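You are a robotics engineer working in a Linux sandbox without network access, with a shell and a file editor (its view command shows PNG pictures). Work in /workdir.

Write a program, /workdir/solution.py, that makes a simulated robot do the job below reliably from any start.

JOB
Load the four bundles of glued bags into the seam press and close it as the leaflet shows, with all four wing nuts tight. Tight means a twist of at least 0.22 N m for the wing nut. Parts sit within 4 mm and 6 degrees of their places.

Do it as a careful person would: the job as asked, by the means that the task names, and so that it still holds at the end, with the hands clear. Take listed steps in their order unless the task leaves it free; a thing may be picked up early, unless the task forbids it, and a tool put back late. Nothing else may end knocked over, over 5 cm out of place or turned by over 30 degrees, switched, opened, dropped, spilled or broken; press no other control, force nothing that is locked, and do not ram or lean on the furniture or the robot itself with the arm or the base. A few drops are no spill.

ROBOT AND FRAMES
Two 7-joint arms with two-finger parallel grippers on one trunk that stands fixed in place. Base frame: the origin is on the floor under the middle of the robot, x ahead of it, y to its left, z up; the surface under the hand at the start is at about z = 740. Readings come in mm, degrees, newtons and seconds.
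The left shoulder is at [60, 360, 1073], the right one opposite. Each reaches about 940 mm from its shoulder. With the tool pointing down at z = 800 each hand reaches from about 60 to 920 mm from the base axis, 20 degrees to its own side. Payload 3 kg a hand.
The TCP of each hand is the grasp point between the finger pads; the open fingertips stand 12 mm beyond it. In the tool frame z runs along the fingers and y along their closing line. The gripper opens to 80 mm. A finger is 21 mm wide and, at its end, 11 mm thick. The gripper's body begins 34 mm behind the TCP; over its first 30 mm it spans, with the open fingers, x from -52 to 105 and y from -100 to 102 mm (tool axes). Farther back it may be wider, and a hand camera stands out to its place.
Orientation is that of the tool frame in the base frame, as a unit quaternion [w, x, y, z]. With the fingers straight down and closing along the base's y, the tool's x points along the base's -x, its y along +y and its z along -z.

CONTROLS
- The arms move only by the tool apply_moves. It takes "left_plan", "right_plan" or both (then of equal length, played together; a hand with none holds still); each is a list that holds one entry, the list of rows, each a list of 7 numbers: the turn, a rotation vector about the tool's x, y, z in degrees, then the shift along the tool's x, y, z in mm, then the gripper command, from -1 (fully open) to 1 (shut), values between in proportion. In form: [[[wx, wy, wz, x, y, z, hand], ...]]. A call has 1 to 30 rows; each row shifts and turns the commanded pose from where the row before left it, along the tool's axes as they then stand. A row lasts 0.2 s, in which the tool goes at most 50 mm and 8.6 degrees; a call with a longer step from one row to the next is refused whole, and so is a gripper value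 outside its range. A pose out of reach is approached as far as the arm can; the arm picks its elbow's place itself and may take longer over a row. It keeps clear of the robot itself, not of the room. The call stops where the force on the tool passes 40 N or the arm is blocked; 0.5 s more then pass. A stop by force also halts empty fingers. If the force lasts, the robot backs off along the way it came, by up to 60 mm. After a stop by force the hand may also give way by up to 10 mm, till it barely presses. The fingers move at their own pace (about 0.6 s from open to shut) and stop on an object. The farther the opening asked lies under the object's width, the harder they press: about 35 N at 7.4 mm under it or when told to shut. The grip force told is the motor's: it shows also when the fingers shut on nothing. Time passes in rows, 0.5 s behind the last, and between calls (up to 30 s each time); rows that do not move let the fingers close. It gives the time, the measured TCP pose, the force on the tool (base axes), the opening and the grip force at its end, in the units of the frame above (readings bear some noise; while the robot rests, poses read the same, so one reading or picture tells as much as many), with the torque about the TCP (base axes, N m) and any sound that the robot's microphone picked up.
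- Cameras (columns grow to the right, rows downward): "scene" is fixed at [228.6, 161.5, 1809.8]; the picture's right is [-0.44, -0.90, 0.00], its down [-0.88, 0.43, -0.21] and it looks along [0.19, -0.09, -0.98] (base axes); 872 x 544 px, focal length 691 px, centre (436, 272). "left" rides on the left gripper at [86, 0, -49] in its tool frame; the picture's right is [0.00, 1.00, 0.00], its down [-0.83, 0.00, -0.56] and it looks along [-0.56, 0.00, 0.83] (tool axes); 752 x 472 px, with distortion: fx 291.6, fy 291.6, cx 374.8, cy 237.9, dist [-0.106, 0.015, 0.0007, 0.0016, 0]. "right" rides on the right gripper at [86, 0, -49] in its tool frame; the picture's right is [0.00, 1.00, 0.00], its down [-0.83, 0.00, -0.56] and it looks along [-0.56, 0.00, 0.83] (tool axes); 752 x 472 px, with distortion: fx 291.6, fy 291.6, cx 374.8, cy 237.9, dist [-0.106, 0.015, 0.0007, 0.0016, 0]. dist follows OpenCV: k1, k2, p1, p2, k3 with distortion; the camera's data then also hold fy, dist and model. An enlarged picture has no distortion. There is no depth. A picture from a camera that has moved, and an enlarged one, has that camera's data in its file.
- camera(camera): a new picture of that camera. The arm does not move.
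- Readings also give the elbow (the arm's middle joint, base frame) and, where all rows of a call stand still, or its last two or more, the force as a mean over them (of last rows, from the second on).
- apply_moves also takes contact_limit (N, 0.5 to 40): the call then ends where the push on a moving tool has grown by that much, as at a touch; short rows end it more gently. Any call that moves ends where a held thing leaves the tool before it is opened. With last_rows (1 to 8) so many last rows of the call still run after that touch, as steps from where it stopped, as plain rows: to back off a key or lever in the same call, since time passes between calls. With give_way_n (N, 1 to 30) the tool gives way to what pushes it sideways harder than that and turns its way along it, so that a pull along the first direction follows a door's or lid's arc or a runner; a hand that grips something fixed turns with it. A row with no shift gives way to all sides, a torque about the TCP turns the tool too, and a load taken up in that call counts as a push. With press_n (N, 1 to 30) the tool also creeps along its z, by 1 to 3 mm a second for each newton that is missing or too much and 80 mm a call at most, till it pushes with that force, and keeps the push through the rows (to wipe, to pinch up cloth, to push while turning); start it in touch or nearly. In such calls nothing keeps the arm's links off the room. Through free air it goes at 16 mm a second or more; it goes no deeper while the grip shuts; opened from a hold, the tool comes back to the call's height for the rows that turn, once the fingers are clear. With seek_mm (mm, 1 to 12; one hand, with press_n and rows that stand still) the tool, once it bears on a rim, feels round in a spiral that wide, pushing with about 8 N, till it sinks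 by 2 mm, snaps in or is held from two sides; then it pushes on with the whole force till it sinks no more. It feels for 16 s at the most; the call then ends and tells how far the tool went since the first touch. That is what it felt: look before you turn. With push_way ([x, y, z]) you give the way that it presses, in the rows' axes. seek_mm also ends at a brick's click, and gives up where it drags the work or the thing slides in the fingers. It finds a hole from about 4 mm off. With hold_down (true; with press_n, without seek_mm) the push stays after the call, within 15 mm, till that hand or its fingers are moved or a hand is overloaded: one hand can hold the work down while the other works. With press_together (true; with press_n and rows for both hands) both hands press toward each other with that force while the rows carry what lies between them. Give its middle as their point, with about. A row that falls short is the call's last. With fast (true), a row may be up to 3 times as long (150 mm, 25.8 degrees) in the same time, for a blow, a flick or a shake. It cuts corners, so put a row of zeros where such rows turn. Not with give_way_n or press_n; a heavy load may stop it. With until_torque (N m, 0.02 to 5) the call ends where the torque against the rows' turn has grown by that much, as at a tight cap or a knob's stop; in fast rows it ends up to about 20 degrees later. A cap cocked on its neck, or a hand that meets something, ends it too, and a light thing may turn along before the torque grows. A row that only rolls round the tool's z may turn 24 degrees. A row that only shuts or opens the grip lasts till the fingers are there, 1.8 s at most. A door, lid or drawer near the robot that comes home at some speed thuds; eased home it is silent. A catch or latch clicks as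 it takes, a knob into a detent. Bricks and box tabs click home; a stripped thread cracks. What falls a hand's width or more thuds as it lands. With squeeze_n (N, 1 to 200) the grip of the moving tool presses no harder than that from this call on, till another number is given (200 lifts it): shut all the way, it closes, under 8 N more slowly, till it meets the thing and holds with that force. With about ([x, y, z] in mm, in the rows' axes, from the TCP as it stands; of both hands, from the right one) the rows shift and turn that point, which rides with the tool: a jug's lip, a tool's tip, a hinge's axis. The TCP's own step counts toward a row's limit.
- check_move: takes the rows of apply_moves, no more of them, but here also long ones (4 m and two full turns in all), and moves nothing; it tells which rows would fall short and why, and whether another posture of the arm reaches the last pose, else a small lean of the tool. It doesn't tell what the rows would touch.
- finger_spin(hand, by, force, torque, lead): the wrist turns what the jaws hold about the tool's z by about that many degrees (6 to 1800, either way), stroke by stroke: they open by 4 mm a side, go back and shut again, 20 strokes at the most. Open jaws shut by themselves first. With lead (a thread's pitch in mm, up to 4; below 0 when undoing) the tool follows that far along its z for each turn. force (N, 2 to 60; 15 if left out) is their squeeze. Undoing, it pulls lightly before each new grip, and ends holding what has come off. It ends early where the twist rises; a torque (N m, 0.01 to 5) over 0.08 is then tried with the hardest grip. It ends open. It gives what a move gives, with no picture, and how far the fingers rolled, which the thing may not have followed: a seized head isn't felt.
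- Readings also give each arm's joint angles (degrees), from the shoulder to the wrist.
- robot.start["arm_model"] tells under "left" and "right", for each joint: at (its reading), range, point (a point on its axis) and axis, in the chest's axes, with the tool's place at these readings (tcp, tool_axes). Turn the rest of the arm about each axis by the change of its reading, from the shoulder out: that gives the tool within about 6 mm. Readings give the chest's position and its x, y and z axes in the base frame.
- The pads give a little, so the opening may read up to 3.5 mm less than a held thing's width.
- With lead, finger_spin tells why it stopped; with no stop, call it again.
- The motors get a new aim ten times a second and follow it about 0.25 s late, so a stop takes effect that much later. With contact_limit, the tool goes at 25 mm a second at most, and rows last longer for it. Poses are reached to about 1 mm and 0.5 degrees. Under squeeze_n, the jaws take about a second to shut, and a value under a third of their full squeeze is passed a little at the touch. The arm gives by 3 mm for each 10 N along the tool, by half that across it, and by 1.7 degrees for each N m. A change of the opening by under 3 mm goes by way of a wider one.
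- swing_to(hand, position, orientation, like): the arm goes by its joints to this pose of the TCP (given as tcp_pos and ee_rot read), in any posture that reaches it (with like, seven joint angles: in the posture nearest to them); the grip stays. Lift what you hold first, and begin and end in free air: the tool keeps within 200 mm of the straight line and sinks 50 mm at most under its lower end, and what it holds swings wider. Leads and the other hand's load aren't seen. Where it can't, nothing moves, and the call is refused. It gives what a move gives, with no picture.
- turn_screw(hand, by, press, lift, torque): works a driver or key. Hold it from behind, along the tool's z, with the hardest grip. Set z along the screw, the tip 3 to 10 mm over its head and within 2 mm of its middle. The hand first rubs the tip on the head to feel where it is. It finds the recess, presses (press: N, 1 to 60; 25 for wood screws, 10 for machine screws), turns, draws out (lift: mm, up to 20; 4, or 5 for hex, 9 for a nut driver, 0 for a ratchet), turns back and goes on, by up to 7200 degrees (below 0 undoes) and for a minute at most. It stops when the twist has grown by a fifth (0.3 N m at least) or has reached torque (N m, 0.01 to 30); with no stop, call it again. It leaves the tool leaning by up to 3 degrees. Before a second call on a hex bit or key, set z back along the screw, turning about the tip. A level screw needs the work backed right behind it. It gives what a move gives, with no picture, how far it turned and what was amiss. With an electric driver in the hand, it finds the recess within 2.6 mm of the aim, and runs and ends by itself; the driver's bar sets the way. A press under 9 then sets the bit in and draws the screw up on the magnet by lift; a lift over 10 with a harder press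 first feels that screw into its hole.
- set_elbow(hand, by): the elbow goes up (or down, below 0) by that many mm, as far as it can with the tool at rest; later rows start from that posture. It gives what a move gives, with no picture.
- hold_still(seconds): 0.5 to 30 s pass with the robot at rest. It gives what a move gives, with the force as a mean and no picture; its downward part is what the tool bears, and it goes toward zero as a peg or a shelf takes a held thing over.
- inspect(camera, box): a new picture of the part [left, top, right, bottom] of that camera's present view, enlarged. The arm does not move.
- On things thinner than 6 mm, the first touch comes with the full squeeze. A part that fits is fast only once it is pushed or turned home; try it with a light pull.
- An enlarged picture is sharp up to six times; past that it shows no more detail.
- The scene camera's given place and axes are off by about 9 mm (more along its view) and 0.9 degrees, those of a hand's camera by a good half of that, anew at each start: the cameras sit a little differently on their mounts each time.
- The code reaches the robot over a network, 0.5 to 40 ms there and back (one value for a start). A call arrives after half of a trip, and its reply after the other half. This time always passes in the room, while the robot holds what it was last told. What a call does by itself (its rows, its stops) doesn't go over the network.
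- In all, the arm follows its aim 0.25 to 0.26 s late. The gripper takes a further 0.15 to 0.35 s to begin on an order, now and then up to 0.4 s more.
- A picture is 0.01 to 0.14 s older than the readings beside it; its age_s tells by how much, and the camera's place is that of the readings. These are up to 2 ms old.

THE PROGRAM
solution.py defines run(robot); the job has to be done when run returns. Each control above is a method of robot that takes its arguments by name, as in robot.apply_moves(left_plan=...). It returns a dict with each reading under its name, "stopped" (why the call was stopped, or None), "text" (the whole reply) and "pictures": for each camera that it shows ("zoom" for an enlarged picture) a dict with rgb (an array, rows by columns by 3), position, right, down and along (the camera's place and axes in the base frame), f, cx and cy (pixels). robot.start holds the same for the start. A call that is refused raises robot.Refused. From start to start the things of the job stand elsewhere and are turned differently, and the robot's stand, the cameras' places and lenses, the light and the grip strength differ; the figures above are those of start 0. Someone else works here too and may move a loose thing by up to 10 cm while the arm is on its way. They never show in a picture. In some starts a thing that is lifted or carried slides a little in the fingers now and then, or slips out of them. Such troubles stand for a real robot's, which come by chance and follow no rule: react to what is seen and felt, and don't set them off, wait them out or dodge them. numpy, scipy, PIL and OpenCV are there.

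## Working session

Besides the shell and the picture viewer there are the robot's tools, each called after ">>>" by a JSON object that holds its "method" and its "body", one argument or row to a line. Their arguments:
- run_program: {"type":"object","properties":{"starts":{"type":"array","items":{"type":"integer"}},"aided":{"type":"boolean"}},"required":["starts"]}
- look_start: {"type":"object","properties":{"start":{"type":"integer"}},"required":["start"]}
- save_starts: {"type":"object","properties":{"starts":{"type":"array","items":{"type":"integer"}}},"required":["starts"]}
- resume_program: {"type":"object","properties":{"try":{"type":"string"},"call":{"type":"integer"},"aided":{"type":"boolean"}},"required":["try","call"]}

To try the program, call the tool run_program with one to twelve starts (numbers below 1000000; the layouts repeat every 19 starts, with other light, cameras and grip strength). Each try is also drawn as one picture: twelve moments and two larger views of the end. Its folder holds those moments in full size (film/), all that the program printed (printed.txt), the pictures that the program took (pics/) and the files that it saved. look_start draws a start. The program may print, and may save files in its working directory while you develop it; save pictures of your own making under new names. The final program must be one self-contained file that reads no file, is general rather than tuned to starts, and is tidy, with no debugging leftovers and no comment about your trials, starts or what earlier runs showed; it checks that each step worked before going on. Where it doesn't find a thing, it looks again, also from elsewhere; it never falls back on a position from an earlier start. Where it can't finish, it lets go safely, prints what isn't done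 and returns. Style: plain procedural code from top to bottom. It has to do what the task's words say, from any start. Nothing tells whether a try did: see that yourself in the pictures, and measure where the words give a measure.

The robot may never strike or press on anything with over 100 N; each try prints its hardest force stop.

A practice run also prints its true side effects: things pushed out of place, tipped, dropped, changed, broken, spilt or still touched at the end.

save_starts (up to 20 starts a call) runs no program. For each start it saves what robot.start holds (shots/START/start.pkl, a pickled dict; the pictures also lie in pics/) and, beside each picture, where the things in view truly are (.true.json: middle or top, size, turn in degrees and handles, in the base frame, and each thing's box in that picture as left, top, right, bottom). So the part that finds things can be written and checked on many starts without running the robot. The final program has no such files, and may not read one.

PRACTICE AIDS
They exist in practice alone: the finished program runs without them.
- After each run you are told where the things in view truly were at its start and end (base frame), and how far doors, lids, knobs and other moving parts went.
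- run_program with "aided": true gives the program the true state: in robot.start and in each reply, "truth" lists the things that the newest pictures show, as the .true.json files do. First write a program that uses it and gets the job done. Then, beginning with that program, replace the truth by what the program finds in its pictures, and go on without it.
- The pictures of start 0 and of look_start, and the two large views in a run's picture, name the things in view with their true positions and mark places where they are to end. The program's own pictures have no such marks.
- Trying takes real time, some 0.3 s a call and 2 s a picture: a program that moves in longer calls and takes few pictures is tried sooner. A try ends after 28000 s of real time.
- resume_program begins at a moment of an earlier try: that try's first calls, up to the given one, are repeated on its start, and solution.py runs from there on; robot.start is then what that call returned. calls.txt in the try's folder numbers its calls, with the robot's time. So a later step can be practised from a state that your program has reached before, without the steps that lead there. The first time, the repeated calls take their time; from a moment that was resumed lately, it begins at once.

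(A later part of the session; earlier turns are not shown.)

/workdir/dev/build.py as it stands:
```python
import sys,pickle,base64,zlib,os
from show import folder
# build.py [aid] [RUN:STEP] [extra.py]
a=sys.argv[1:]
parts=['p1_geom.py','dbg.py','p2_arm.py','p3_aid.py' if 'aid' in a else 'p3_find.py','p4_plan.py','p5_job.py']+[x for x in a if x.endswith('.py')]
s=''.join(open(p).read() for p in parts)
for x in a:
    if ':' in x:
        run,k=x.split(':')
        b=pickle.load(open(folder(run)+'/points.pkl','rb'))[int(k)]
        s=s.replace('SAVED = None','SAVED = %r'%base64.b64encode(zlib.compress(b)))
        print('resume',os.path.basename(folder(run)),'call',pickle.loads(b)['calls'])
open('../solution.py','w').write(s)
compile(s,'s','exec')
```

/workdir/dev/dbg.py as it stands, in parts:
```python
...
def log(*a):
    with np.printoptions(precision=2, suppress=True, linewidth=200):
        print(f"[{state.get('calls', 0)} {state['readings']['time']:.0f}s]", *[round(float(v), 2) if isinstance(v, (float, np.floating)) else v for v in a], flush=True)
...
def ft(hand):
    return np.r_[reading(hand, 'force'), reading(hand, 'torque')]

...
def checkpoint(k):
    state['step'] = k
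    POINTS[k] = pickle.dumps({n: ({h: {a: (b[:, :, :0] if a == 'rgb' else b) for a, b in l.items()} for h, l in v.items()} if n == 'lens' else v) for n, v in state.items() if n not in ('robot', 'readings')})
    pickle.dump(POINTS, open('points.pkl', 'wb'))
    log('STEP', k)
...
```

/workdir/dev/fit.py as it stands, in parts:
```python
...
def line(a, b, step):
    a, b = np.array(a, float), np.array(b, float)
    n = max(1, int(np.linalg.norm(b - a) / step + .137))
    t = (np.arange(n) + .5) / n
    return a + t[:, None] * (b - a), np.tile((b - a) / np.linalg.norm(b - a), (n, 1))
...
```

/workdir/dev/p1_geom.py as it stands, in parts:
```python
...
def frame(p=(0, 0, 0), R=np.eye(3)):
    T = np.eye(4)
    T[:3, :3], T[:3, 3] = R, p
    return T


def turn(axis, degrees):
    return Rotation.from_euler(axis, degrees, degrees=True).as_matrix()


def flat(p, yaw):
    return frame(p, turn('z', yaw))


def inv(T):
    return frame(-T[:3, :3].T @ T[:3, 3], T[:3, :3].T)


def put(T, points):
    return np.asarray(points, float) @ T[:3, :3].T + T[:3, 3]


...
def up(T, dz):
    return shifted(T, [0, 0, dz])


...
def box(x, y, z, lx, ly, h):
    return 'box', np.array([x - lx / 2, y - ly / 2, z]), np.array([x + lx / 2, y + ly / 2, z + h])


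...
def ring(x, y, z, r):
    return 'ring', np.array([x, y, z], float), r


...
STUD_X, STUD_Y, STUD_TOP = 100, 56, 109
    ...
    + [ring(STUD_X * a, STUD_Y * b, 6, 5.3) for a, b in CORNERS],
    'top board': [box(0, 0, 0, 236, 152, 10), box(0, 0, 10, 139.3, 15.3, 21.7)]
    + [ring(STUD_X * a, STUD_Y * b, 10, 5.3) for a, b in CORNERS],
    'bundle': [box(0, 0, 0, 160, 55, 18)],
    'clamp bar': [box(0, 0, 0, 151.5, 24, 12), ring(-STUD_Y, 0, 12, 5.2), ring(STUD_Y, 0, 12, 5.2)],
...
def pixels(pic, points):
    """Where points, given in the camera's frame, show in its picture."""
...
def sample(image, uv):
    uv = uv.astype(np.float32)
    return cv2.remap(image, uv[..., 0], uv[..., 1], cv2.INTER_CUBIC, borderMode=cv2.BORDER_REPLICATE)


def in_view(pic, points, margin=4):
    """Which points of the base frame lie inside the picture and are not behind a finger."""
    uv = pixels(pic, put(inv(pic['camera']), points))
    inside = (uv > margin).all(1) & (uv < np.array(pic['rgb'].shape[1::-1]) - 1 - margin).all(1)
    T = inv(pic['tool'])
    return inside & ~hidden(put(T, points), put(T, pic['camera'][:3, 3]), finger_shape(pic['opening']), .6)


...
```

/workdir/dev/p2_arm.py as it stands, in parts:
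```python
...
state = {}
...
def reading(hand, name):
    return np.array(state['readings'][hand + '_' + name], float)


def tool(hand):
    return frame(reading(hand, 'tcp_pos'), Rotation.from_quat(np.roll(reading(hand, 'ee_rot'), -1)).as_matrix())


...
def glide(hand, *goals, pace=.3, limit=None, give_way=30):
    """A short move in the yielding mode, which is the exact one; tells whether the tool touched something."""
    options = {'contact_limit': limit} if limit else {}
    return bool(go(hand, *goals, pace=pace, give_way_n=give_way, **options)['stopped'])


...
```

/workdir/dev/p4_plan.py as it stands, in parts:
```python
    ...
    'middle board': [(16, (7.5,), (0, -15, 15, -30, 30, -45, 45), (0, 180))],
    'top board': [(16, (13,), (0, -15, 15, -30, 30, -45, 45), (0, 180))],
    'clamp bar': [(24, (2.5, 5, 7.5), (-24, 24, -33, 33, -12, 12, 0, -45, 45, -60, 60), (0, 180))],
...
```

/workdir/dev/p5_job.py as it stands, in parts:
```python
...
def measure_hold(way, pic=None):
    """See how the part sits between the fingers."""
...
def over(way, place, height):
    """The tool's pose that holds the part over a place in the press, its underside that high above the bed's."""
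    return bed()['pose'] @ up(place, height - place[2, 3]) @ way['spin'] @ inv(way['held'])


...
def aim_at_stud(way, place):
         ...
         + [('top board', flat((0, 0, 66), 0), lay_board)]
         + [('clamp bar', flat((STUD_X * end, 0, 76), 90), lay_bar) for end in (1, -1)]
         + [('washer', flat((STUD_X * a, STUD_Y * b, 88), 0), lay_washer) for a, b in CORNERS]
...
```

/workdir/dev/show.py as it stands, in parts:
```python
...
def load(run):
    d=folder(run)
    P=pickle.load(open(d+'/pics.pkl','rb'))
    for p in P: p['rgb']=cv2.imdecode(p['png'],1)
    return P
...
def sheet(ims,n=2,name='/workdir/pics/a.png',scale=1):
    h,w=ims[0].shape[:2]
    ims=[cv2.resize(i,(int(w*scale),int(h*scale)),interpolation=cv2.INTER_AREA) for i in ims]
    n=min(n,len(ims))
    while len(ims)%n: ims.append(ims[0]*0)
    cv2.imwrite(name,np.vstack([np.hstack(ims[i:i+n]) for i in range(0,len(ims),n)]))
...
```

```bash
cd /workdir/dev; cat ../runs/020*/printed.txt | cut -c1-150 | grep -v "stopped in row.*touch"
```

```text
[41 53s] STEP 0
[41 53s] FETCH bundle right [ 576. -181.  740.] rel [ 8. -0. 24.] 90.0 0.0 open 65 cost 0.01
[45 58s]     fit right bundle [ 1.35  1.11 -0.34 -0.   -0.01  0.38] 0.98
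[47 63s]     fit right bundle [-0.15 -0.73 -0.14  0.   -0.   -0.17] 0.9
[49 68s]   opening 54.2 [-0.1  -0.4   1.2  -0.07  0.02  0.04]
[53 76s]     in hand [-0.07  0.05 -3.6   0.04 -3.46 -0.12] 0.93
[53 76s]     fit right bed [ 1.12 -0.02  0.75 -0.01 -0.02  0.02] 0.94
[56 82s]   left 3.1
[61 88s]     fit right bed [-0.71  0.16  0.39  0.01  0.    0.08] 0.94
[61 88s]     fit right bundle [ 0.18  0.28 -0.31  0.05 -0.02  0.16] 0.98
[61 88s] STEP 1
[61 88s] FETCH bundle left [ 327. -224.  740.] rel [ 8. -0. 24.] -81.0 0.0 open 65 cost 0.07
[68 98s]     fit left bundle [-0.86 -1.08 -0.29 -0.   -0.01 -0.69] 1.0
[70 103s]     fit left bundle [ 0.81  0.89 -0.62 -0.   -0.02 -0.07] 0.89
[72 108s]   opening 54.2 [-0.2  -0.7   0.4  -0.03  0.    0.01]
[76 117s]     in hand [-1.43 -0.09  0.21  0.04 -0.31  0.1 ] 0.93
[76 117s]     fit left bed [ 2.29  0.02 -1.12  0.01 -0.01 -0.23] 0.74
[79 122s]   left 2.0
[84 128s]     fit left bed [-2.52 -1.44  0.68  0.01  0.01 -0.22] 0.91
[84 128s]     fit left bundle [-0.25 -0.32 -0.86 -0.02 -0.41  0.09] 0.95
[84 128s] STEP 2
[84 128s] FETCH clamp bar right [513.  90. 740.] rel [24.   0.  19.5] 90.0 0.0 open 29.85 cost 6.09
[91 139s]     fit right clamp bar [-1.17  0.71 -0.25 -0.   -0.   -0.17] 0.93
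[93 144s]     fit right clamp bar [ 0.91 -0.5   0.36  0.    0.   -0.16] 0.92
[95 148s]   opening 23.0 [-0.5  -0.9   3.2   0.07  0.12  0.  ]
[97 151s]     in hand [ 0.1   0.07 -0.74 -0.04 -0.37 -0.5 ] 0.91
[103 163s] FETCH wing nut right [269.  88. 740.] rel [ 0.  0. 14.] 100.0 0.0 open 23.13 cost 3.3
[108 170s]     fit right wing nut [ 1.08  0.48 -0.6   0.08  0.04 -0.38] 0.85
[110 176s]     fit right wing nut [-0.78 -0.39  1.08 -0.02 -0.    0.2 ] 0.86
[112 180s]   opening 14.7 [-0.2  -0.9  -0.1   0.01  0.05  0.02]
[114 183s]     in hand [-0.16 -0.15  1.11 -0.89  1.   -0.2 ] 0.76
[120 194s] FETCH middle board right [352. 367. 740.] rel [15.  -0.  19.5] 89.0 0.0 open 26 cost 2.59
[125 202s]     fit right middle board [-0.56  0.42 -0.32 -0.01 -0.03 -0.08] 0.99
[127 208s]     fit right middle board [ 0.49 -1.97  0.08 -0.03  0.05 -0.21] 0.93
[129 212s]   opening 15.4 [0.1  1.5  1.   0.02 0.02 0.02]
[132 218s]     in hand [ 0.11  0.15 -0.9  -0.19 -0.02  0.06] 0.91
[134 219s]     fit left bed [-0.41 -0.57  0.35 -0.    0.    0.16] 0.91
[134 219s]     fit left middle board [-0.67 -3.1   0.06  0.05 -0.02 -0.22] 0.93
[136 224s]   hop [0. 0.] False -5.8 [ 0.2   0.   -1.7  -0.02  0.03  0.02]
[138 230s]   left 5.98
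[143 236s]     fit right bed [-0.05 -1.19 -0.12  0.   -0.01  0.2 ] 0.94
[143 236s]     fit right middle board [-0.22  0.73 -0.55  0.34 -0.1  -0.11] 0.96
[143 236s] STEP 3
[143 236s] FETCH bundle left [ 482. -154.  740.] rel [-8.  0. 24.] -90.0 0.0 open 60.5 cost 3.05
[150 246s]     fit left bundle [ 0.3   0.52 -0.32 -0.    0.02 -0.1 ] 1.0
[152 251s]     fit left bundle [ 0.94 -0.51 -0.05  0.    0.01 -0.08] 1.0
[154 256s]   opening 54.3 [-0.4  -0.1  -0.2  -0.06  0.02  0.  ]
[158 263s]     in hand [-0.21 -0.01 -0.35 -0.01  0.01 -0.3 ] 0.98
[158 263s]     fit left middle board [ 0.09  0.51 -1.15  0.01 -0.03 -0.26] 0.85
[161 269s]   left 3.5
[166 275s]     fit left bed [ 0.62 -1.67  0.45  0.    0.02  0.04] 0.92
[166 275s]     fit left bundle [-1.08  0.95 -0.72 -0.05 -0.15  0.31] 1.0
[166 275s] STEP 4
[166 275s] FETCH bundle left [ 410. -185.  740.] rel [-8.  0. 24.] -90.0 0.0 open 65 cost 0.01
[171 281s]     fit left bundle [ 1.05  0.57 -0.27  0.   -0.03 -0.28] 0.99
[173 286s]     fit left bundle [-0.5  -1.1  -0.66  0.    0.02 -0.18] 0.92
[175 291s]   opening 54.4 [-0.4   0.2  -0.3  -0.01 -0.03  0.  ]
[177 296s]     * apply_moves ['heard: thud', 'stopped in row 7 (left hand): the held thing left the tool; the commanded pose is now the measured one']
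bundle slipped out of the fingers
[177 296s] SETBACK bundle slipped out of the fingers
[185 307s] search bundle [array([ 410., -181.,  740.])]
[185 307s] FETCH bundle left [ 410. -181.  740.] rel [-8.  0. 24.] -91.0 0.0 open 65 cost 0.01
[191 316s]     fit left bundle [ 1.37  1.03 -0.29  0.01 -0.04 -0.21] 0.97
[193 321s]     fit left bundle [-1.6  -1.49 -1.11  0.   -0.02  0.16] 0.87
[195 326s]   opening 54.1 [-0.2  -0.4   0.1   0.06 -0.05 -0.03]
[199 334s]     in hand [ 0.94  0.11 -0.55 -0.01  0.16 -0.33] 0.96
[199 334s]     fit left middle board [-0.86  1.88 -0.58 -0.   -0.01 -0.24] 0.85
[202 339s]   left 5.7
[207 345s]     fit left bed [ 0.29 -1.54  0.1   0.01  0.01  0.12] 0.88
[207 345s]     fit left bundle [-0.47  1.18 -0.31 -0.07 -0.08  0.05] 0.94
[207 345s] STEP 5
[207 345s] FETCH top board left [562. 428. 740.] rel [ 0.  0. 25.] -98.0 0.0 open 26 cost 0.16
[212 351s]     fit left top board [ 0.22  0.38  1.82  0.13  0.13 -0.25] 0.91
[214 356s]     fit left top board [ 0.25 -0.18 -0.96 -0.    0.05 -0.11] 0.86
[216 361s]   opening 15.5 [-0.3   0.9  -0.3  -0.22 -0.15 -0.04]
[219 368s]     in hand [ 1.    0.39  0.06 -0.02 -0.28 -0.44] 0.91
[221 369s]     fit right bed [ 1.06  1.96 -0.46  0.01  0.01  0.27] 0.94
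[221 369s]     fit right top board [ 0.94  1.53 -1.06  0.28  0.13  0.29] 0.86
[223 374s]   hop [0. 0.] False -6.2 [-0.1   0.5  -4.6   0.01 -0.02 -0.04]
[225 378s]   left 6.16
[230 384s]     fit left bed [ 0.74 -0.44 -0.34  0.   -0.   -0.08] 0.73
[230 384s]     fit left top board [0.06 0.36 0.21 0.09 0.   0.28] 0.89
[230 384s] STEP 6
[230 384s] FETCH clamp bar right [ 560.48 -160.09  740.  ] rel [24.   0.  14.5] 90.15 0.0 open 34 cost 1.13
[237 393s]     fit right clamp bar [-0.19  0.42 -0.38  0.    0.01  0.19] 0.97
[239 398s]     fit right clamp bar [ 0.79 -0.78  0.4   0.    0.   -0.09] 0.91
[241 403s]   opening 23.1 [ 0.1  -0.7   1.7  -0.26  0.02 -0.02]
[245 411s]     in hand [-0.21  0.09  0.08 -0.05  0.1  -0.37] 0.89
[245 411s]     studs [-1.18  1.09  0.13 -0.   -0.01  0.13] 0.88
[248 418s]   hop [0. 0.] False -8.0 [ 0.5   0.   -1.3   0.   -0.01  0.02]
[250 421s]   left 7.78
[255 427s]     fit right bed [ 0.35 -0.67  0.12  0.    0.01  0.01] 0.9
[255 427s]     fit right clamp bar [ 1.17  0.67  1.46 -0.   -0.11 -0.25] 1.0
[255 427s] STEP 7
[255 427s] FETCH clamp bar left [586. -10. 740.] rel [-33.    0.   14.5] -69.0 0.0 open 32.06 cost 1.94
[262 439s]     fit left clamp bar [-0.99 -1.84  0.08  0.    0.02 -0.86] 0.82
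[264 444s]     fit left clamp bar [ 1.26  1.15 -0.45 -0.   -0.01  0.06] 0.87
[266 449s]   opening 23.1 [-0.8  -0.5   0.5  -0.01 -0.02 -0.01]
[270 457s]     in hand [ 0.05 -0.14  0.54  0.01 -0.01  0.03] 0.8
[270 457s]     studs [-0.93  0.56 -0.03 -0.   -0.   -0.05] 0.85
[273 463s]   hop [0. 0.] False -6.8 [-0.1  -0.4  -2.1   0.   -0.05 -0.01]
[275 467s]   left 6.04
[280 472s]     fit left bed [ 1.17 -1.75 -0.27  0.01 -0.   -0.07] 0.67
[280 472s]     fit left clamp bar [-0.45 -1.2   1.58  0.07  0.1  -0.02] 1.0
[280 472s] STEP 8
[280 472s] FETCH washer right [655.  36. 740.] rel [ 0.  0. 14.] 88.0 0.0 open 32 cost 0.02
[287 484s]     fit right washer [ 0.66  0.24 -0.81 -0.05 -0.16  0.  ] 0.96
washer touched something on the way down
[288 488s] SETBACK washer touched something on the way down
[296 499s] search washer [array([655.,  36., 740.])]
[296 499s] FETCH washer right [655.  36. 740.] rel [ 0.  0. 14.] 88.0 0.0 open 32 cost 0.02
[302 509s]     fit right washer [-0.69 -0.58 -1.   -0.01 -0.12  0.  ] 0.96
washer touched something on the way down
[303 514s] SETBACK washer touched something on the way down
[311 525s] search washer [array([655.,  36., 740.])]
[311 525s] FETCH washer right [655.  36. 740.] rel [ 0.  0. 14.] 88.0 0.0 open 32 cost 0.02
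[317 535s]     fit right washer [-0.4   0.01  0.92  0.01 -0.12 -0.  ] 0.97
[319 540s]     fit right washer [ 0.26  1.06 -1.87  0.   -0.04  0.  ] 0.89
[320 542s]   touched [-1.18  0.58 18.65]
washer touched something on the way down
[320 542s] SETBACK washer touched something on the way down
[328 553s] search washer [array([655.,  36., 740.])]
[328 553s] FETCH washer right [655.  36. 740.] rel [ 0.  0. 14.] 88.0 0.0 open 32 cost 0.02
[334 563s]     fit right washer [-0.89 -0.13  0.37 -0.04 -0.16  0.  ] 0.97
[336 568s]     fit right washer [ 0.53 -0.34 -0.33 -0.    0.01 -0.  ] 0.9
[337 571s]   touched [-0.02  1.91 12.27]
washer touched something on the way down
[337 571s] SETBACK washer touched something on the way down
[345 582s] search washer [array([655.,  36., 740.])]
[345 582s] FETCH washer right [655.  36. 740.] rel [ 0.  0. 14.] 88.0 0.0 open 32 cost 0.02
[351 592s]     fit right washer [-0.72 -1.44 -0.44 -0.02 -0.15  0.  ] 0.96
[353 597s]     fit right washer [ 0.98  1.57  0.43  0.01  0.03 -0.  ] 0.91
[354 600s]   touched [0.06 2.57 7.21]
washer touched something on the way down
[354 600s] SETBACK washer touched something on the way down
[362 611s] search washer [array([655.,  36., 740.])]
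[362 611s] FETCH washer right [655.  36. 740.] rel [ 0.  0. 14.] 88.0 0.0 open 32 cost 0.02
[368 621s]     fit right washer [-1.6   0.32 -0.73 -0.02 -0.18  0.  ] 0.97
[370 626s]     fit right washer [-0.06 -1.08  0.2   0.02  0.01  0.  ] 0.91
[371 630s]   touched [3.55 0.89 4.14]
washer touched something on the way down
[371 630s] SETBACK washer touched something on the way down
[379 641s] search washer [array([655.,  36., 740.])]
Not done: washer
real 432.2024555206299
```

```bash
cd /workdir/dev; python show.py 15.19 n; cp ../pics/a.png ../pics/b.png; python show.py 20 287 368 n
```

```text
[5, 6, 7, 8, 9, 10]
[45, 47, 53, 61, 68, 70, 76, 84, 91, 93, 97, 108, 110, 114, 125, 127, 132, 134, 143, 150, 152, 158, 166, 171, 173, 184, 185, 191, 193, 199, 207, 212, 214, 219, 221, 230, 237, 239, 245, 255, 262, 264, 270, 280, 287, 295, 296, 302, 310, 311, 317, 319, 327, 328, 334, 336, 344, 345, 351, 353, 361, 362, 368, 370, 378, 379]
```

View /workdir/pics/b.png

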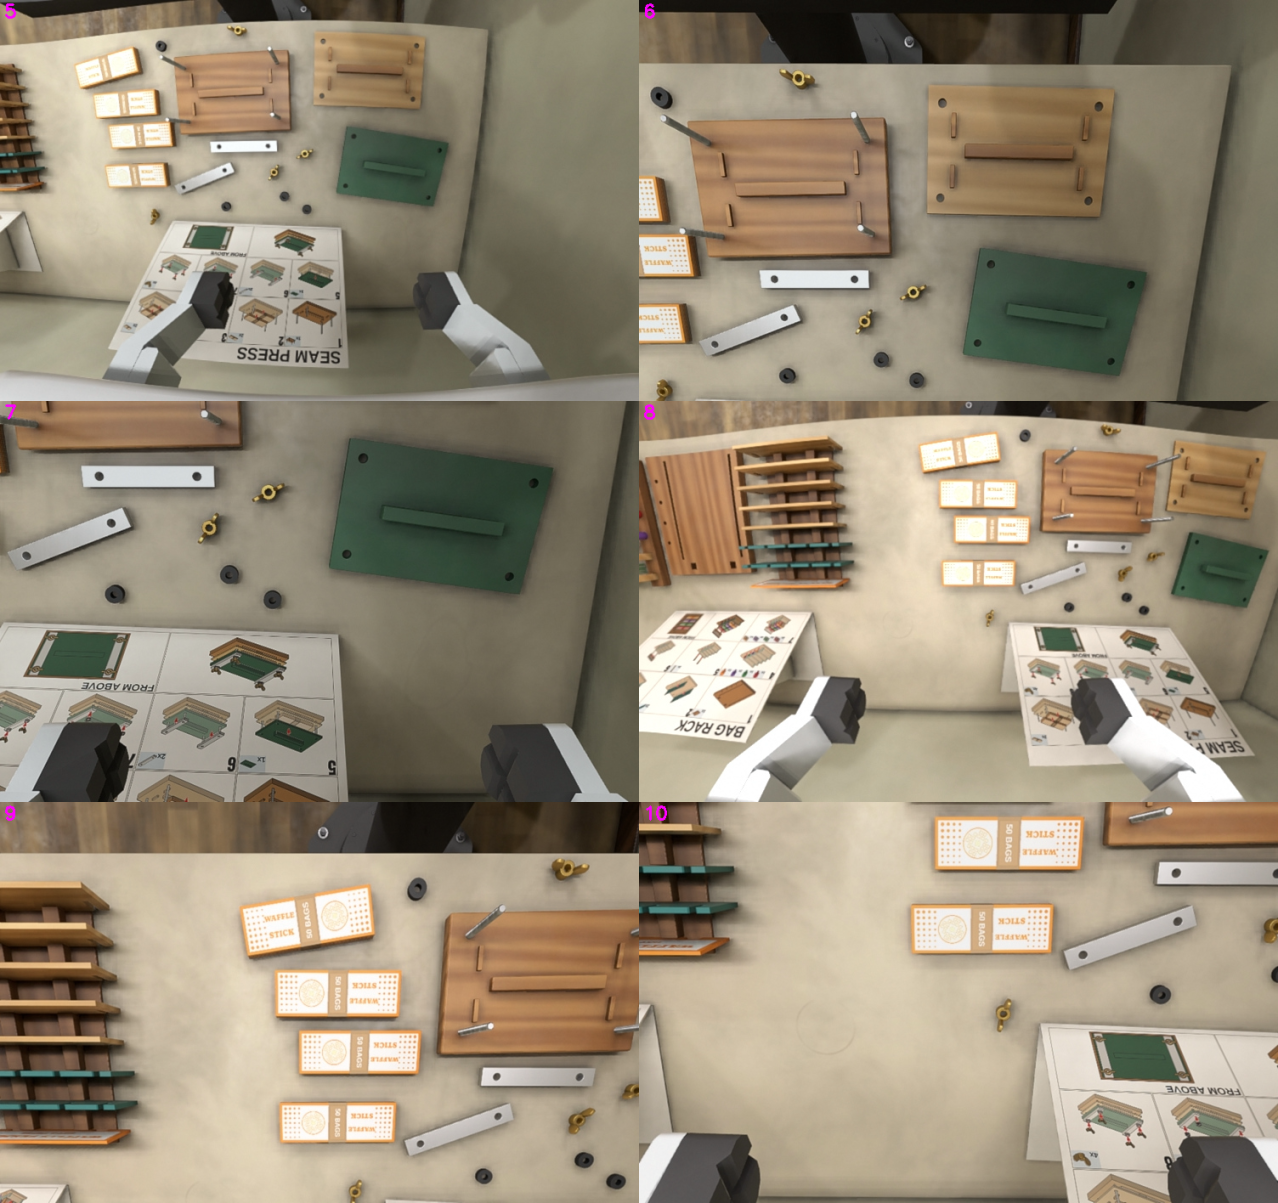

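View /workdir/runs/020_start0/film.png

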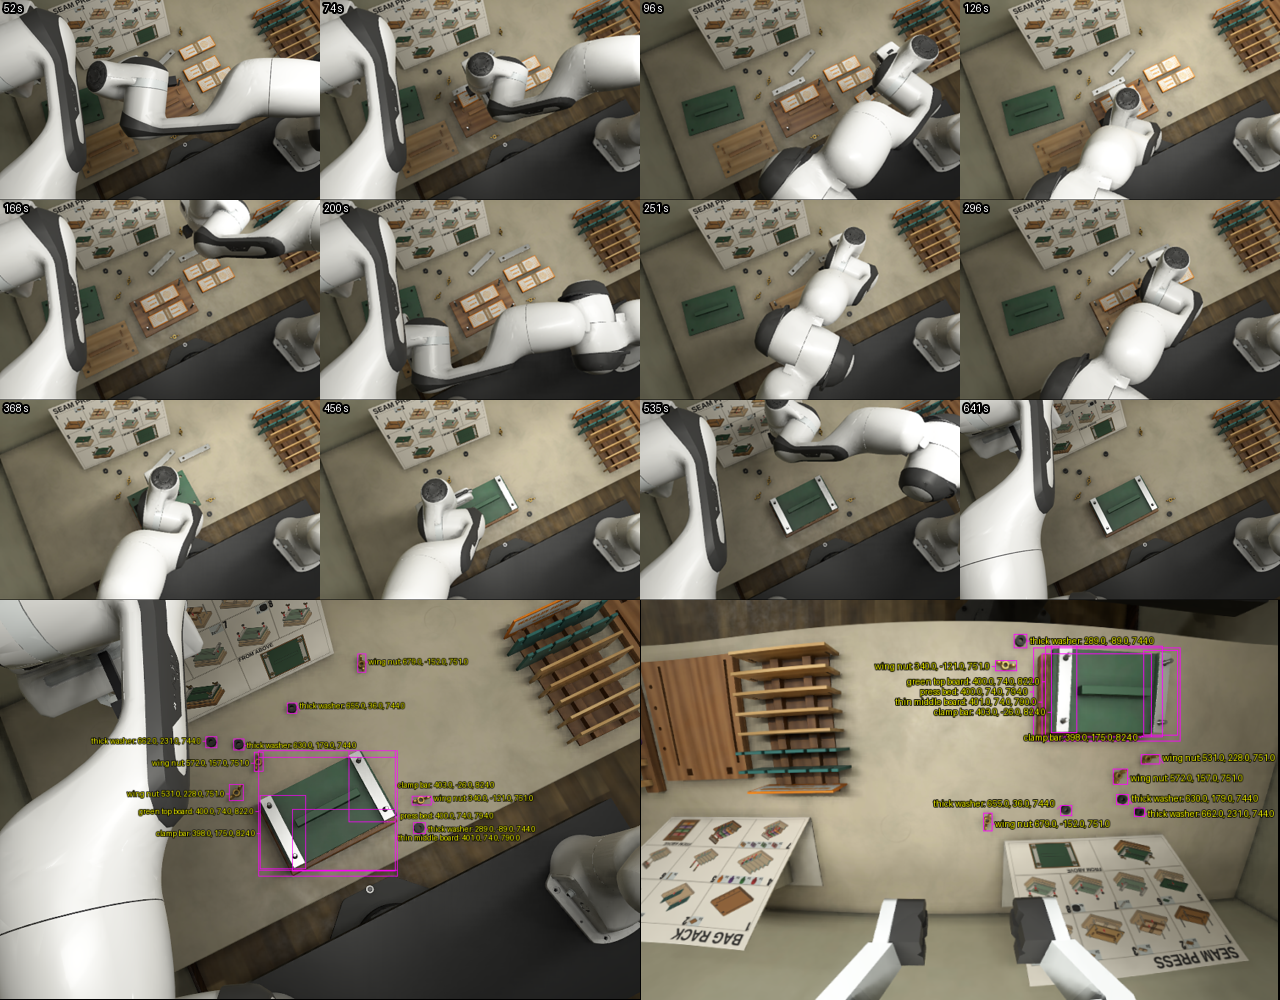

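```bash
cd /workdir/dev; export OMP_NUM_THREADS=1; cat > leaf.py <<'E'
from p1_geom import *
from show import *
from scipy.optimize import minimize
P=[p for p in load(20) if p['call'] in (184,185)]
U,V=np.meshgrid(np.arange(300,-301,-1.),np.arange(380,-41,-1.))
def rect(p,x):
    T=flat((x[0],110,740),x[1]); l=np.radians(x[2])
    W=put(T,np.c_[V.ravel()*np.sin(l),U.ravel(),V.ravel()*np.cos(l)])
    uv=pixels(p,put(inv(p['camera']),W)).reshape(U.shape+(2,))
    return sample(p['rgb'],uv), in_view(p,W).reshape(U.shape)
def cost(x):
    (a,ma),(b,mb)=[rect(p,x) for p in P]
    m=ma&mb&(abs(U)<190)&(V>10)&(V<300)
    f=[cv2.GaussianBlur(i.astype(np.float32),(0,0),2)-cv2.GaussianBlur(i.astype(np.float32),(0,0),12) for i in (a,b)]
    return -np.corrcoef(f[0][m].ravel(),f[1][m].ravel())[0,1]
best=min([(cost(x),x) for x in product(range(690,725,6),(-2,1,4),(15,22,30,36))])
r=minimize(cost,best[1],method='Nelder-Mead',options=dict(maxfev=120,initial_simplex=np.array(best[1])+np.vstack([np.zeros(3),np.diag([4,1.5,3])])));print(r.x,r.fun)
ims=[]
for p in P:
    im=cv2.resize(rect(p,r.x)[0][:,:,::-1],None,fx=1.5,fy=1.5)
    for u in range(-300,301,50): cv2.putText(im,str(u),(int((300-u)*1.5),625),0,.4,(255,0,0)); cv2.line(im,(int((300-u)*1.5),600),(int((300-u)*1.5),630),(255,0,0))
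    for v in range(0,381,50): cv2.putText(im,str(v),(0,int((380-v)*1.5)),0,.4,(255,0,0)); cv2.line(im,(0,int((380-v)*1.5)),(30,int((380-v)*1.5)),(255,0,0))
    ims.append(im)
sheet(ims,2)
E
python leaf.py
```

```text
[696.61451281  -2.4797933   30.05629597] -0.9517947654526019
```

View /workdir/pics/a.png

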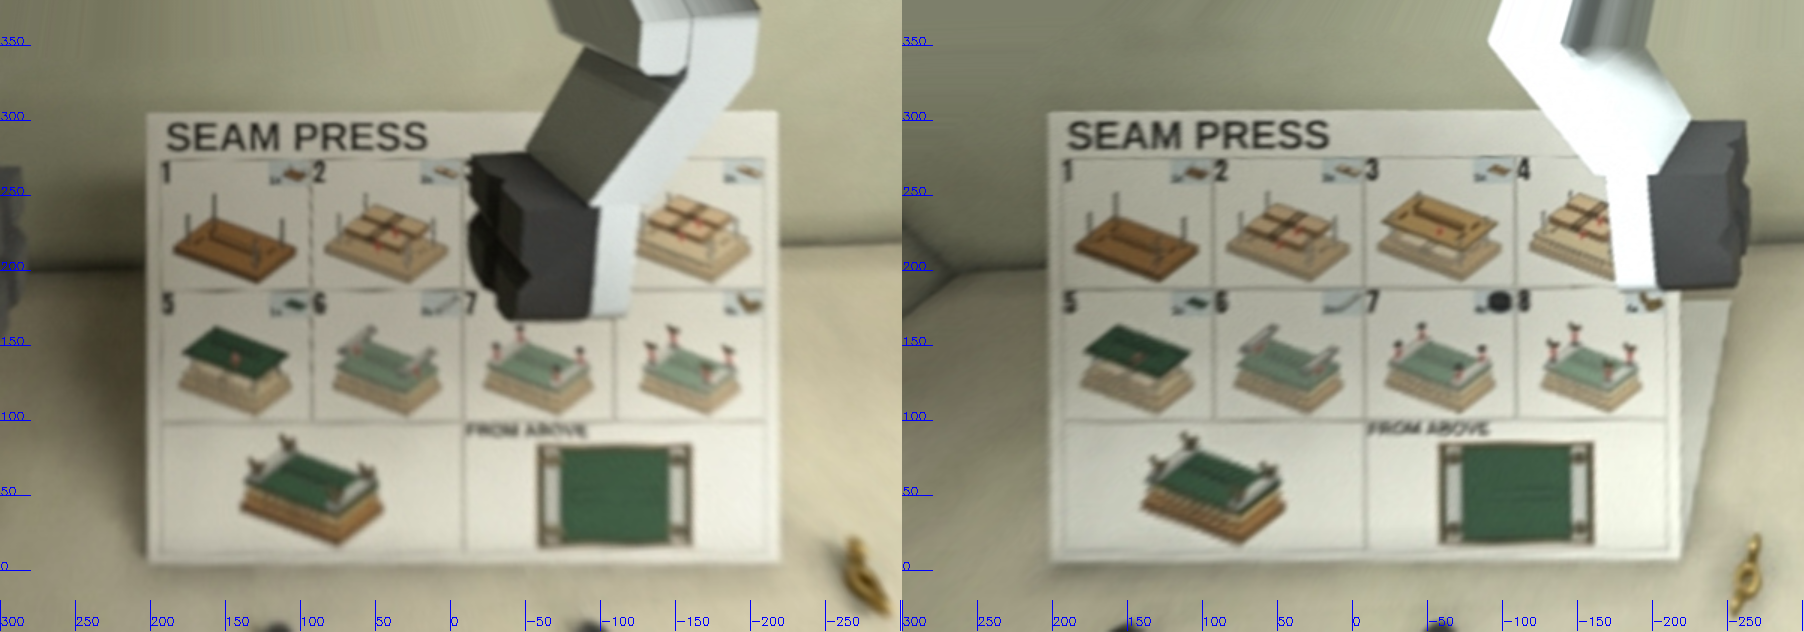

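```bash
cd /workdir/dev; export OMP_NUM_THREADS=1
python - <<'E'
s=open('p1_geom.py').read()
s=s.replace("""    'bundle': [box""","""    'leaflet': [box(155, 0, -2, 300, 420, 2), box(50.5, -101.5, 0, 69, 102, 0)],
    'bundle': [box""")
s=s.replace("""[box(0, 0, 0, 236, 152, 10), box(0, 0, 10, 139.3, 15.3, 21.7)]
    + [ring(STUD_X * a, STUD_Y * b, 10, 5.3)""","""[box(0, 0, 0, 235.6, 151.6, 11.5), box(0, 0, 11.5, 139.3, 15.3, 20.5)]
    + [ring(STUD_X * a, STUD_Y * b, 11.5, 5.3)""")
open('p1_geom.py','w').write(s)
s=open('p4_plan.py').read()
s=s.replace("[(16, (13,),","[(16, (14.5,),")
open('p4_plan.py','w').write(s)
s=open('p5_job.py').read()
for a,b in (("0, 76), 90","0, 78), 90"),("b, 88)","b, 90)"),("b, 97)","b, 99)")):
    assert a in s; s=s.replace(a,b)
open('p5_job.py','w').write(s)
E
cat > x2.py <<'E'

def lay_nut(way, place):
    hand = way['hand']
    measure_hold(way)
    aim_at_stud(way, place)
    glide(hand, over(way, place, STUD_TOP + 4), pace=.15)
    z0 = tool(hand)[2, 3] - 4
    t = glide(hand, up(tool(hand), -12), pace=.03, limit=3)
    log('touch', t, tool(hand)[2, 3] - z0, ft(hand), reading(hand, 'joint angles'))
    measure_hold(way)
    state['way'], state['z0'] = way, z0
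    checkpoint(99)
    raise KeyboardInterrupt
STEPS = [(n, p, lay_nut if n == 'wing nut' else l) for n, p, l in STEPS]
_main = main
def main():
    if not any(t['name'] == 'leaflet' for t in state['things']):
        state['things'].append(dict(name='leaflet', loaded=False, pose=flat((696.2, 101.5, 740), -2.5) @ frame(R=turn('y', -60))))
    try: _main()
    except KeyboardInterrupt: pass
E
python build.py aid 20:8 x2.py
```

```text
resume 020_start0 call 280
```

>>> {"method": "resume_program", "body": {
  "try": "020_start0",
  "call": 280,
  "aided": true
}}

```text
start 0: the program ran to its end; ended at 780 s after 205 calls; force stops 1, the hardest at 40 N; side effects: none; picture: runs/021_start0/film.png
truly, at the start (base frame, mm): press bed middle [400.0, 74.0, 794.0], turned -89.0 degrees; glued sleeve bundle middle [327.0, -224.0, 749.0], turned 99.0 degrees; glued sleeve bundle middle [410.0, -185.0, 749.0], turned -90.0 degrees; thin middle board middle [352.0, 367.0, 748.0], turned -91.0 degrees; glued sleeve bundle middle [482.0, -154.0, 749.0], turned -90.0 degrees; glued sleeve bundle middle [576.0, -181.0, 749.0], turned -90.0 degrees; green top board middle [562.0, 428.0, 756.0], turned -98.0 degrees; clamp bar middle [513.0, 90.0, 746.0], turned 0.0 degrees; clamp bar middle [586.0, -10.0, 746.0], turned 21.0 degrees; thick washer middle [655.0, 36.0, 744.0], turned -62.0 degrees; thick washer middle [630.0, 179.0, 744.0], turned -171.0 degrees; thick washer middle [289.0, -89.0, 744.0], turned -67.0 degrees; thick washer middle [662.0, 231.0, 744.0], turned 87.0 degrees; wing nut middle [531.0, 228.0, 751.0], turned 117.0 degrees; wing nut middle [572.0, 157.0, 751.0], turned 147.0 degrees; wing nut middle [269.0, 88.0, 751.0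], turned 80.0 degrees
truly, at the end (base frame, mm): press bed middle [401.0, 74.0, 794.0], turned -89.0 degrees; glued sleeve bundle middle [324.0, -219.0, 749.0], turned 102.0 degrees; glued sleeve bundle middle [342.0, 70.0, 788.0], turned -79.0 degrees; thin middle board middle [401.0, 73.0, 789.0], turned -89.0 degrees; green top board middle [400.0, 74.0, 820.0], turned -89.0 degrees; clamp bar middle [403.0, -26.0, 823.0], turned -89.0 degrees; clamp bar middle [400.0, 174.0, 823.0], turned 92.0 degrees; thick washer middle [358.0, 178.0, 834.0], turned -66.0 degrees; thick washer middle [343.0, 173.0, 835.0], turned 171.0 degrees; thick washer middle [343.0, 173.0, 826.0], turned -68.0 degrees; thick washer middle [343.0, 172.0, 844.0], turned 83.0 degrees; wing nut middle [531.0, 228.0, 751.0], turned 117.0 degrees; wing nut middle [572.0, 157.0, 751.0], turned 147.0 degrees; wing nut middle [208.0, 12.0, 53.0], turned 139.0 degrees; wing nut middle [679.0, -152.0, 751.0], turned 163.0 degrees
719s]     * apply_moves ['stopped in row 5 (right hand): touch']
[438 719s]   hop [-0.5  -0.87] True 0.9 [-0.2   0.    1.2   0.    0.01 -0.04]
[440 721s]     * apply_moves ['stopped in row 4 (right hand): touch']
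[440 721s]   hop [ 0.5  -0.87] True 1.1 [ 0.6   0.    0.6   0.   -0.01  0.  ]
[442 724s]     * apply_moves ['stopped in row 5 (right hand): touch']
[442 724s]   hop [2. 0.] True -0.1 [ 0.6  -0.3   1.8  -0.01  0.   -0.03]
[444 726s]     * apply_moves ['stopped in row 5 (right hand): touch']
[444 726s]   hop [1.73 1.  ] True 1.1 [ 0.   -0.4   1.4  -0.04  0.   -0.02]
[446 729s]     * apply_moves ['stopped in row 5 (right hand): touch']
[446 729s]   hop [1.   1.73] True 0.9 [0.5  1.6  2.   0.01 0.06 0.04]
[448 731s]     * apply_moves ['stopped in row 5 (right hand): touch']
[448 731s]   hop [0. 2.] True 2.0 [0.2  0.7  0.3  0.01 0.   0.03]
[450 733s]     * apply_moves ['stopped in row 4 (right hand): touch']
[450 733s]   hop [-1.    1.73] True 1.9 [-0.1   0.4   0.9   0.02  0.04 -0.03]
[452 736s]     * apply_moves ['stopped in row 4 (right hand): touch']
[452 736s]   hop [-1.73  1.  ] True 0.6 [ 0.2   0.1   1.3  -0.01 -0.02  0.  ]
[454 738s]     * apply_moves ['stopped in row 5 (right hand): touch']
[454 738s]   hop [-2.  0.] True 1.3 [-0.3   0.1   1.    0.   -0.03  0.  ]
[456 741s]     * apply_moves ['stopped in row 4 (right hand): touch']
[456 741s]   hop [-1.73 -1.  ] True 1.6 [0.   0.1  0.3  0.01 0.03 0.02]
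[458 743s]     * apply_moves ['stopped in row 4 (right hand): touch']
[458 743s]   hop [-1.   -1.73] True 0.8 [ 0.5  -0.1   1.1  -0.01 -0.04 -0.01]
[460 745s]     * apply_moves ['stopped in row 5 (right hand): touch']
[460 745s]   hop [-0. -2.] True 0.7 [0.5  0.1  1.3  0.04 0.02 0.02]
[462 748s]     * apply_moves ['stopped in row 4 (right hand): touch']
[462 748s]   hop [ 1.   -1.73] True 1.2 [ 0.1  -0.1   0.9   0.04 -0.02 -0.01]
[464 750s]     * apply_moves ['stopped in row 5 (right hand): touch']
[464 750s]   hop [ 1.73 -1.  ] True 0.4 [ 0.7  -1.6   1.6  -0.03 -0.02  0.01]
washer does not go onto the studs
[464 750s] SETBACK washer does not go onto the studs
[472 761s] search washer [array([358., 178., 819.])]
[472 761s] FETCH washer right [343. 173. 838.] rel [ 0.  0. 14.] 45.0 0.0 open 29.15 cost 1.42
[478 771s]     fit right washer [ 1.   -0.34  0.34  0.1  -0.02 -0.  ] 0.47
washer not where it was seen
[478 771s] SETBACK washer not where it was seen
[485 780s] search washer [array([343., 172., 838.])]
Not done: washer
real 555.5152146816254
```

```bash
cd /workdir/dev; cat ../runs/021*/printed.txt | cut -c1-150 | grep -v "stopped in row.*touch" | head -80; wc -l ../runs/021*/calls.txt; sed -n 278,283p ../runs/021*/calls.txt
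```

```text
[281 474s] STEP 8
[281 474s] FETCH washer right [289. -89. 740.] rel [ 0.  0. 14.] 83.0 0.0 open 30.47 cost 0.42
[288 486s]     fit right washer [-0.15 -0.23  0.56 -0.08 -0.18 -0.  ] 0.95
[290 491s]     fit right washer [-0.34  0.21  0.56  0.01 -0.01 -0.  ] 0.8
[292 496s]   opening 20.0 [ 0.4   0.8  -0.1  -0.04  0.01  0.  ]
[294 498s]     in hand [ 0.79 -0.32  0.82 -0.26 -0.34 -0.  ] 0.81
[296 501s]     stud [ 0.32 -2.53  0.21] 0.47
[298 504s]     in hand [ 0.01  0.   -0.    0.1  -0.1   0.  ] 0.95
[298 504s]     stud [ 0.09  0.83 -0.49] 0.89
[300 507s]   hop [0. 0.] True 0.9 [ 0.2  -0.3  -0.6   0.01  0.    0.02]
[302 509s]   hop [1. 0.] True 2.0 [-0.5   0.7   1.7   0.01 -0.01  0.02]
[304 512s]   hop [0.5  0.87] True 0.0 [ 0.3  -0.9   0.   -0.01 -0.01 -0.03]
[306 514s]   hop [-0.5   0.87] True 1.0 [-0.1  -0.2   0.8   0.    0.02  0.03]
[308 518s]   hop [-1.  0.] False -5.9 [-0.5  -0.5  -0.8  -0.05  0.    0.01]
[309 520s]   left 0.0
[314 526s]     fit right bed [ 0.77 -0.55 -0.25  0.   -0.    0.04] 0.84
[315 526s]     fit right washer [ 1.42 -2.34 -2.56  0.61  0.2   0.  ] 0.54
washer does not lie at its place
[315 526s] SETBACK washer does not lie at its place
[323 537s] search washer [array([343., 173., 820.])]
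[323 537s] FETCH washer left [630. 179. 740.] rel [ 0.  0. 14.] -21.0 0.0 open 32 cost 0.55
[329 547s]     fit left washer [ 0.02  0.11 -1.04 -0.1  -0.13  0.  ] 0.94
[331 552s]     fit left washer [-0.74  0.65  1.71  0.01  0.02 -0.  ] 0.82
[333 556s]   opening 19.9 [ 0.1   0.7  -0.3   0.06  0.03 -0.02]
[335 559s]     in hand [ 0.67 -0.75  0.37 -0.32 -0.34 -0.  ] 0.71
[337 563s]     stud [-0.42  1.21 -0.23] 0.78
[339 565s]     in hand [ 0.68 -0.52  0.48 -0.06 -0.27 -0.  ] 0.86
[339 565s]     stud [ 1.33  0.1  -0.15] 0.94
[341 570s]   hop [0. 0.] False -6.9 [-0.1  -0.7  -0.7   0.   -0.02 -0.03]
[343 572s]   left 7.44
[348 578s]     fit left bed [ 0.34  0.79 -0.04 -0.   -0.   -0.2 ] 0.72
[349 578s]     fit left washer [-1.05 -0.47 -0.3  -0.59  0.66  0.  ] 0.45
washer does not lie at its place
[349 578s] SETBACK washer does not lie at its place
[357 590s] search washer [array([344., 173., 829.])]
[357 590s] FETCH washer left [662. 231. 740.] rel [ 0.  0. 14.] -3.0 0.0 open 32 cost 0.69
[363 600s]     fit left washer [ 0.08 -0.16  0.68  0.14  0.02 -0.  ] 0.97
[365 605s]     fit left washer [-0.45 -0.26 -0.99  0.02  0.02  0.  ] 0.81
[367 610s]   opening 20.7 [ 0.   -0.4   0.3  -0.01  0.02  0.03]
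[369 612s]     in hand [ 0.29  0.13 -0.09  0.49  0.21  0.  ] 0.74
[371 616s]     stud [-1.42  0.67 -0.17] 0.46
[373 618s]     in hand [-0.03  0.5   0.26  0.14 -0.13 -0.  ] 0.85
[373 618s]     stud [2.61 0.09 0.47] 0.72
[375 623s]   hop [0. 0.] False -7.9 [ 0.7  -0.5  -0.6  -0.03  0.02 -0.04]
[377 625s]   left 15.37
[382 631s]     fit left bed [-0.25  1.49  0.02 -0.    0.   -0.25] 0.79
[383 631s]     fit left washer [0. 0. 0. 0. 0. 0.] 0.0
washer does not lie at its place
[383 631s] SETBACK washer does not lie at its place
[391 642s] search washer [array([343., 173., 838.])]
[391 642s] FETCH washer right [655.  36. 740.] rel [ 0.  0. 14.] -2.0 0.0 open 32 cost 0.78
[397 652s]     fit right washer [-0.74  1.1  -0.8  -0.18  0.08  0.  ] 0.97
[399 657s]     fit right washer [ 0.49  0.01  0.32 -0.01  0.01  0.  ] 0.87
[401 662s]   opening 20.2 [ 0.7  -0.3  -0.3  -0.01  0.03  0.  ]
[402 664s]     * apply_moves ['stopped in row 10 (right hand): the held thing left the tool; the commanded pose is now the measured one']
washer slipped out of the fingers
[402 664s] SETBACK washer slipped out of the fingers
[410 675s] search washer [array([651.,  37., 740.])]
[410 675s] FETCH washer right [651.  37. 740.] rel [ 0.  0. 14.] 0.0 0.0 open 32 cost 0.74
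[416 685s]     fit right washer [-0.58  0.62 -0.17 -0.14  0.11  0.  ] 0.97
[418 690s]     fit right washer [ 1.28 -0.52  0.08  0.    0.01 -0.  ] 0.88
[420 694s]   opening 20.1 [-0.1  -0.1  -0.1  -0.07  0.04 -0.01]
[422 697s]     in hand [-0.24 -1.21  0.5  -0.52  0.51 -0.  ] 0.71
[424 701s]     stud [ 2.1  -0.3   0.15] 0.24
[426 703s]     in hand [ 0.07  0.42 -0.28 -0.12 -0.2   0.  ] 0.91
[426 703s]     stud [-1.24  0.3  -0.21] 0.42
[428 706s]   hop [0. 0.] True 0.4 [-1.   -0.3   0.4   0.   -0.03  0.  ]
[430 709s]   hop [1. 0.] True -0.1 [ 0.5  -0.6   1.4  -0.04 -0.03 -0.04]
[432 712s]   hop [0.5  0.87] True 1.4 [-0.8   0.2   0.9   0.01  0.01  0.01]
[434 714s]   hop [-0.5   0.87] True 1.1 [-0.4   0.    0.7  -0.01 -0.03 -0.02]
[436 716s]   hop [-1.  0.] True 1.0 [-0.5   0.9   1.4   0.05  0.01 -0.04]
[438 719s]   hop [-0.5  -0.87] True 0.9 [-0.2   0.    1.2   0.    0.01 -0.04]
[440 721s]   hop [ 0.5  -0.87] True 1.1 [ 0.6   0.    0.6   0.   -0.01  0.  ]
[442 724s]   hop [2. 0.] True -0.1 [ 0.6  -0.3   1.8  -0.01  0.   -0.03]
[444 726s]   hop [1.73 1.  ] True 1.1 [ 0.   -0.4   1.4  -0.04  0.   -0.02]
[446 729s]   hop [1.   1.73] True 0.9 [0.5  1.6  2.   0.01 0.06 0.04]
[448 731s]   hop [0. 2.] True 2.0 [0.2  0.7  0.3  0.01 0.   0.03]
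[450 733s]   hop [-1.    1.73] True 1.9 [-0.1   0.4   0.9   0.02  0.04 -0.03]
[452 736s]   hop [-1.73  1.  ] True 0.6 [ 0.2   0.1   1.3  -0.01 -0.02  0.  ]
[454 738s]   hop [-2.  0.] True 1.3 [-0.3   0.1   1.    0.   -0.03  0.  ]
485 ../runs/021_start0/calls.txt
278 471.5 s apply_moves
279 473.2 s apply_moves
280 473.2 s camera
281 474.2 s hold_still
282 475.5 s apply_moves
283 479.7 s swing_to
```

```bash
cd /workdir/dev; python show.py 21 290 294 296 298 315 335 337 339 349 369 371 373
```

```text
[288, 290, 294, 296, 298, 314, 315, 322, 323, 329, 331, 335, 337, 339, 348, 349, 356, 357, 363, 365, 369, 371, 373, 382, 383, 390, 391, 397, 399, 409, 410, 416, 418, 422, 424, 426, 471, 472, 478, 484, 485]
```

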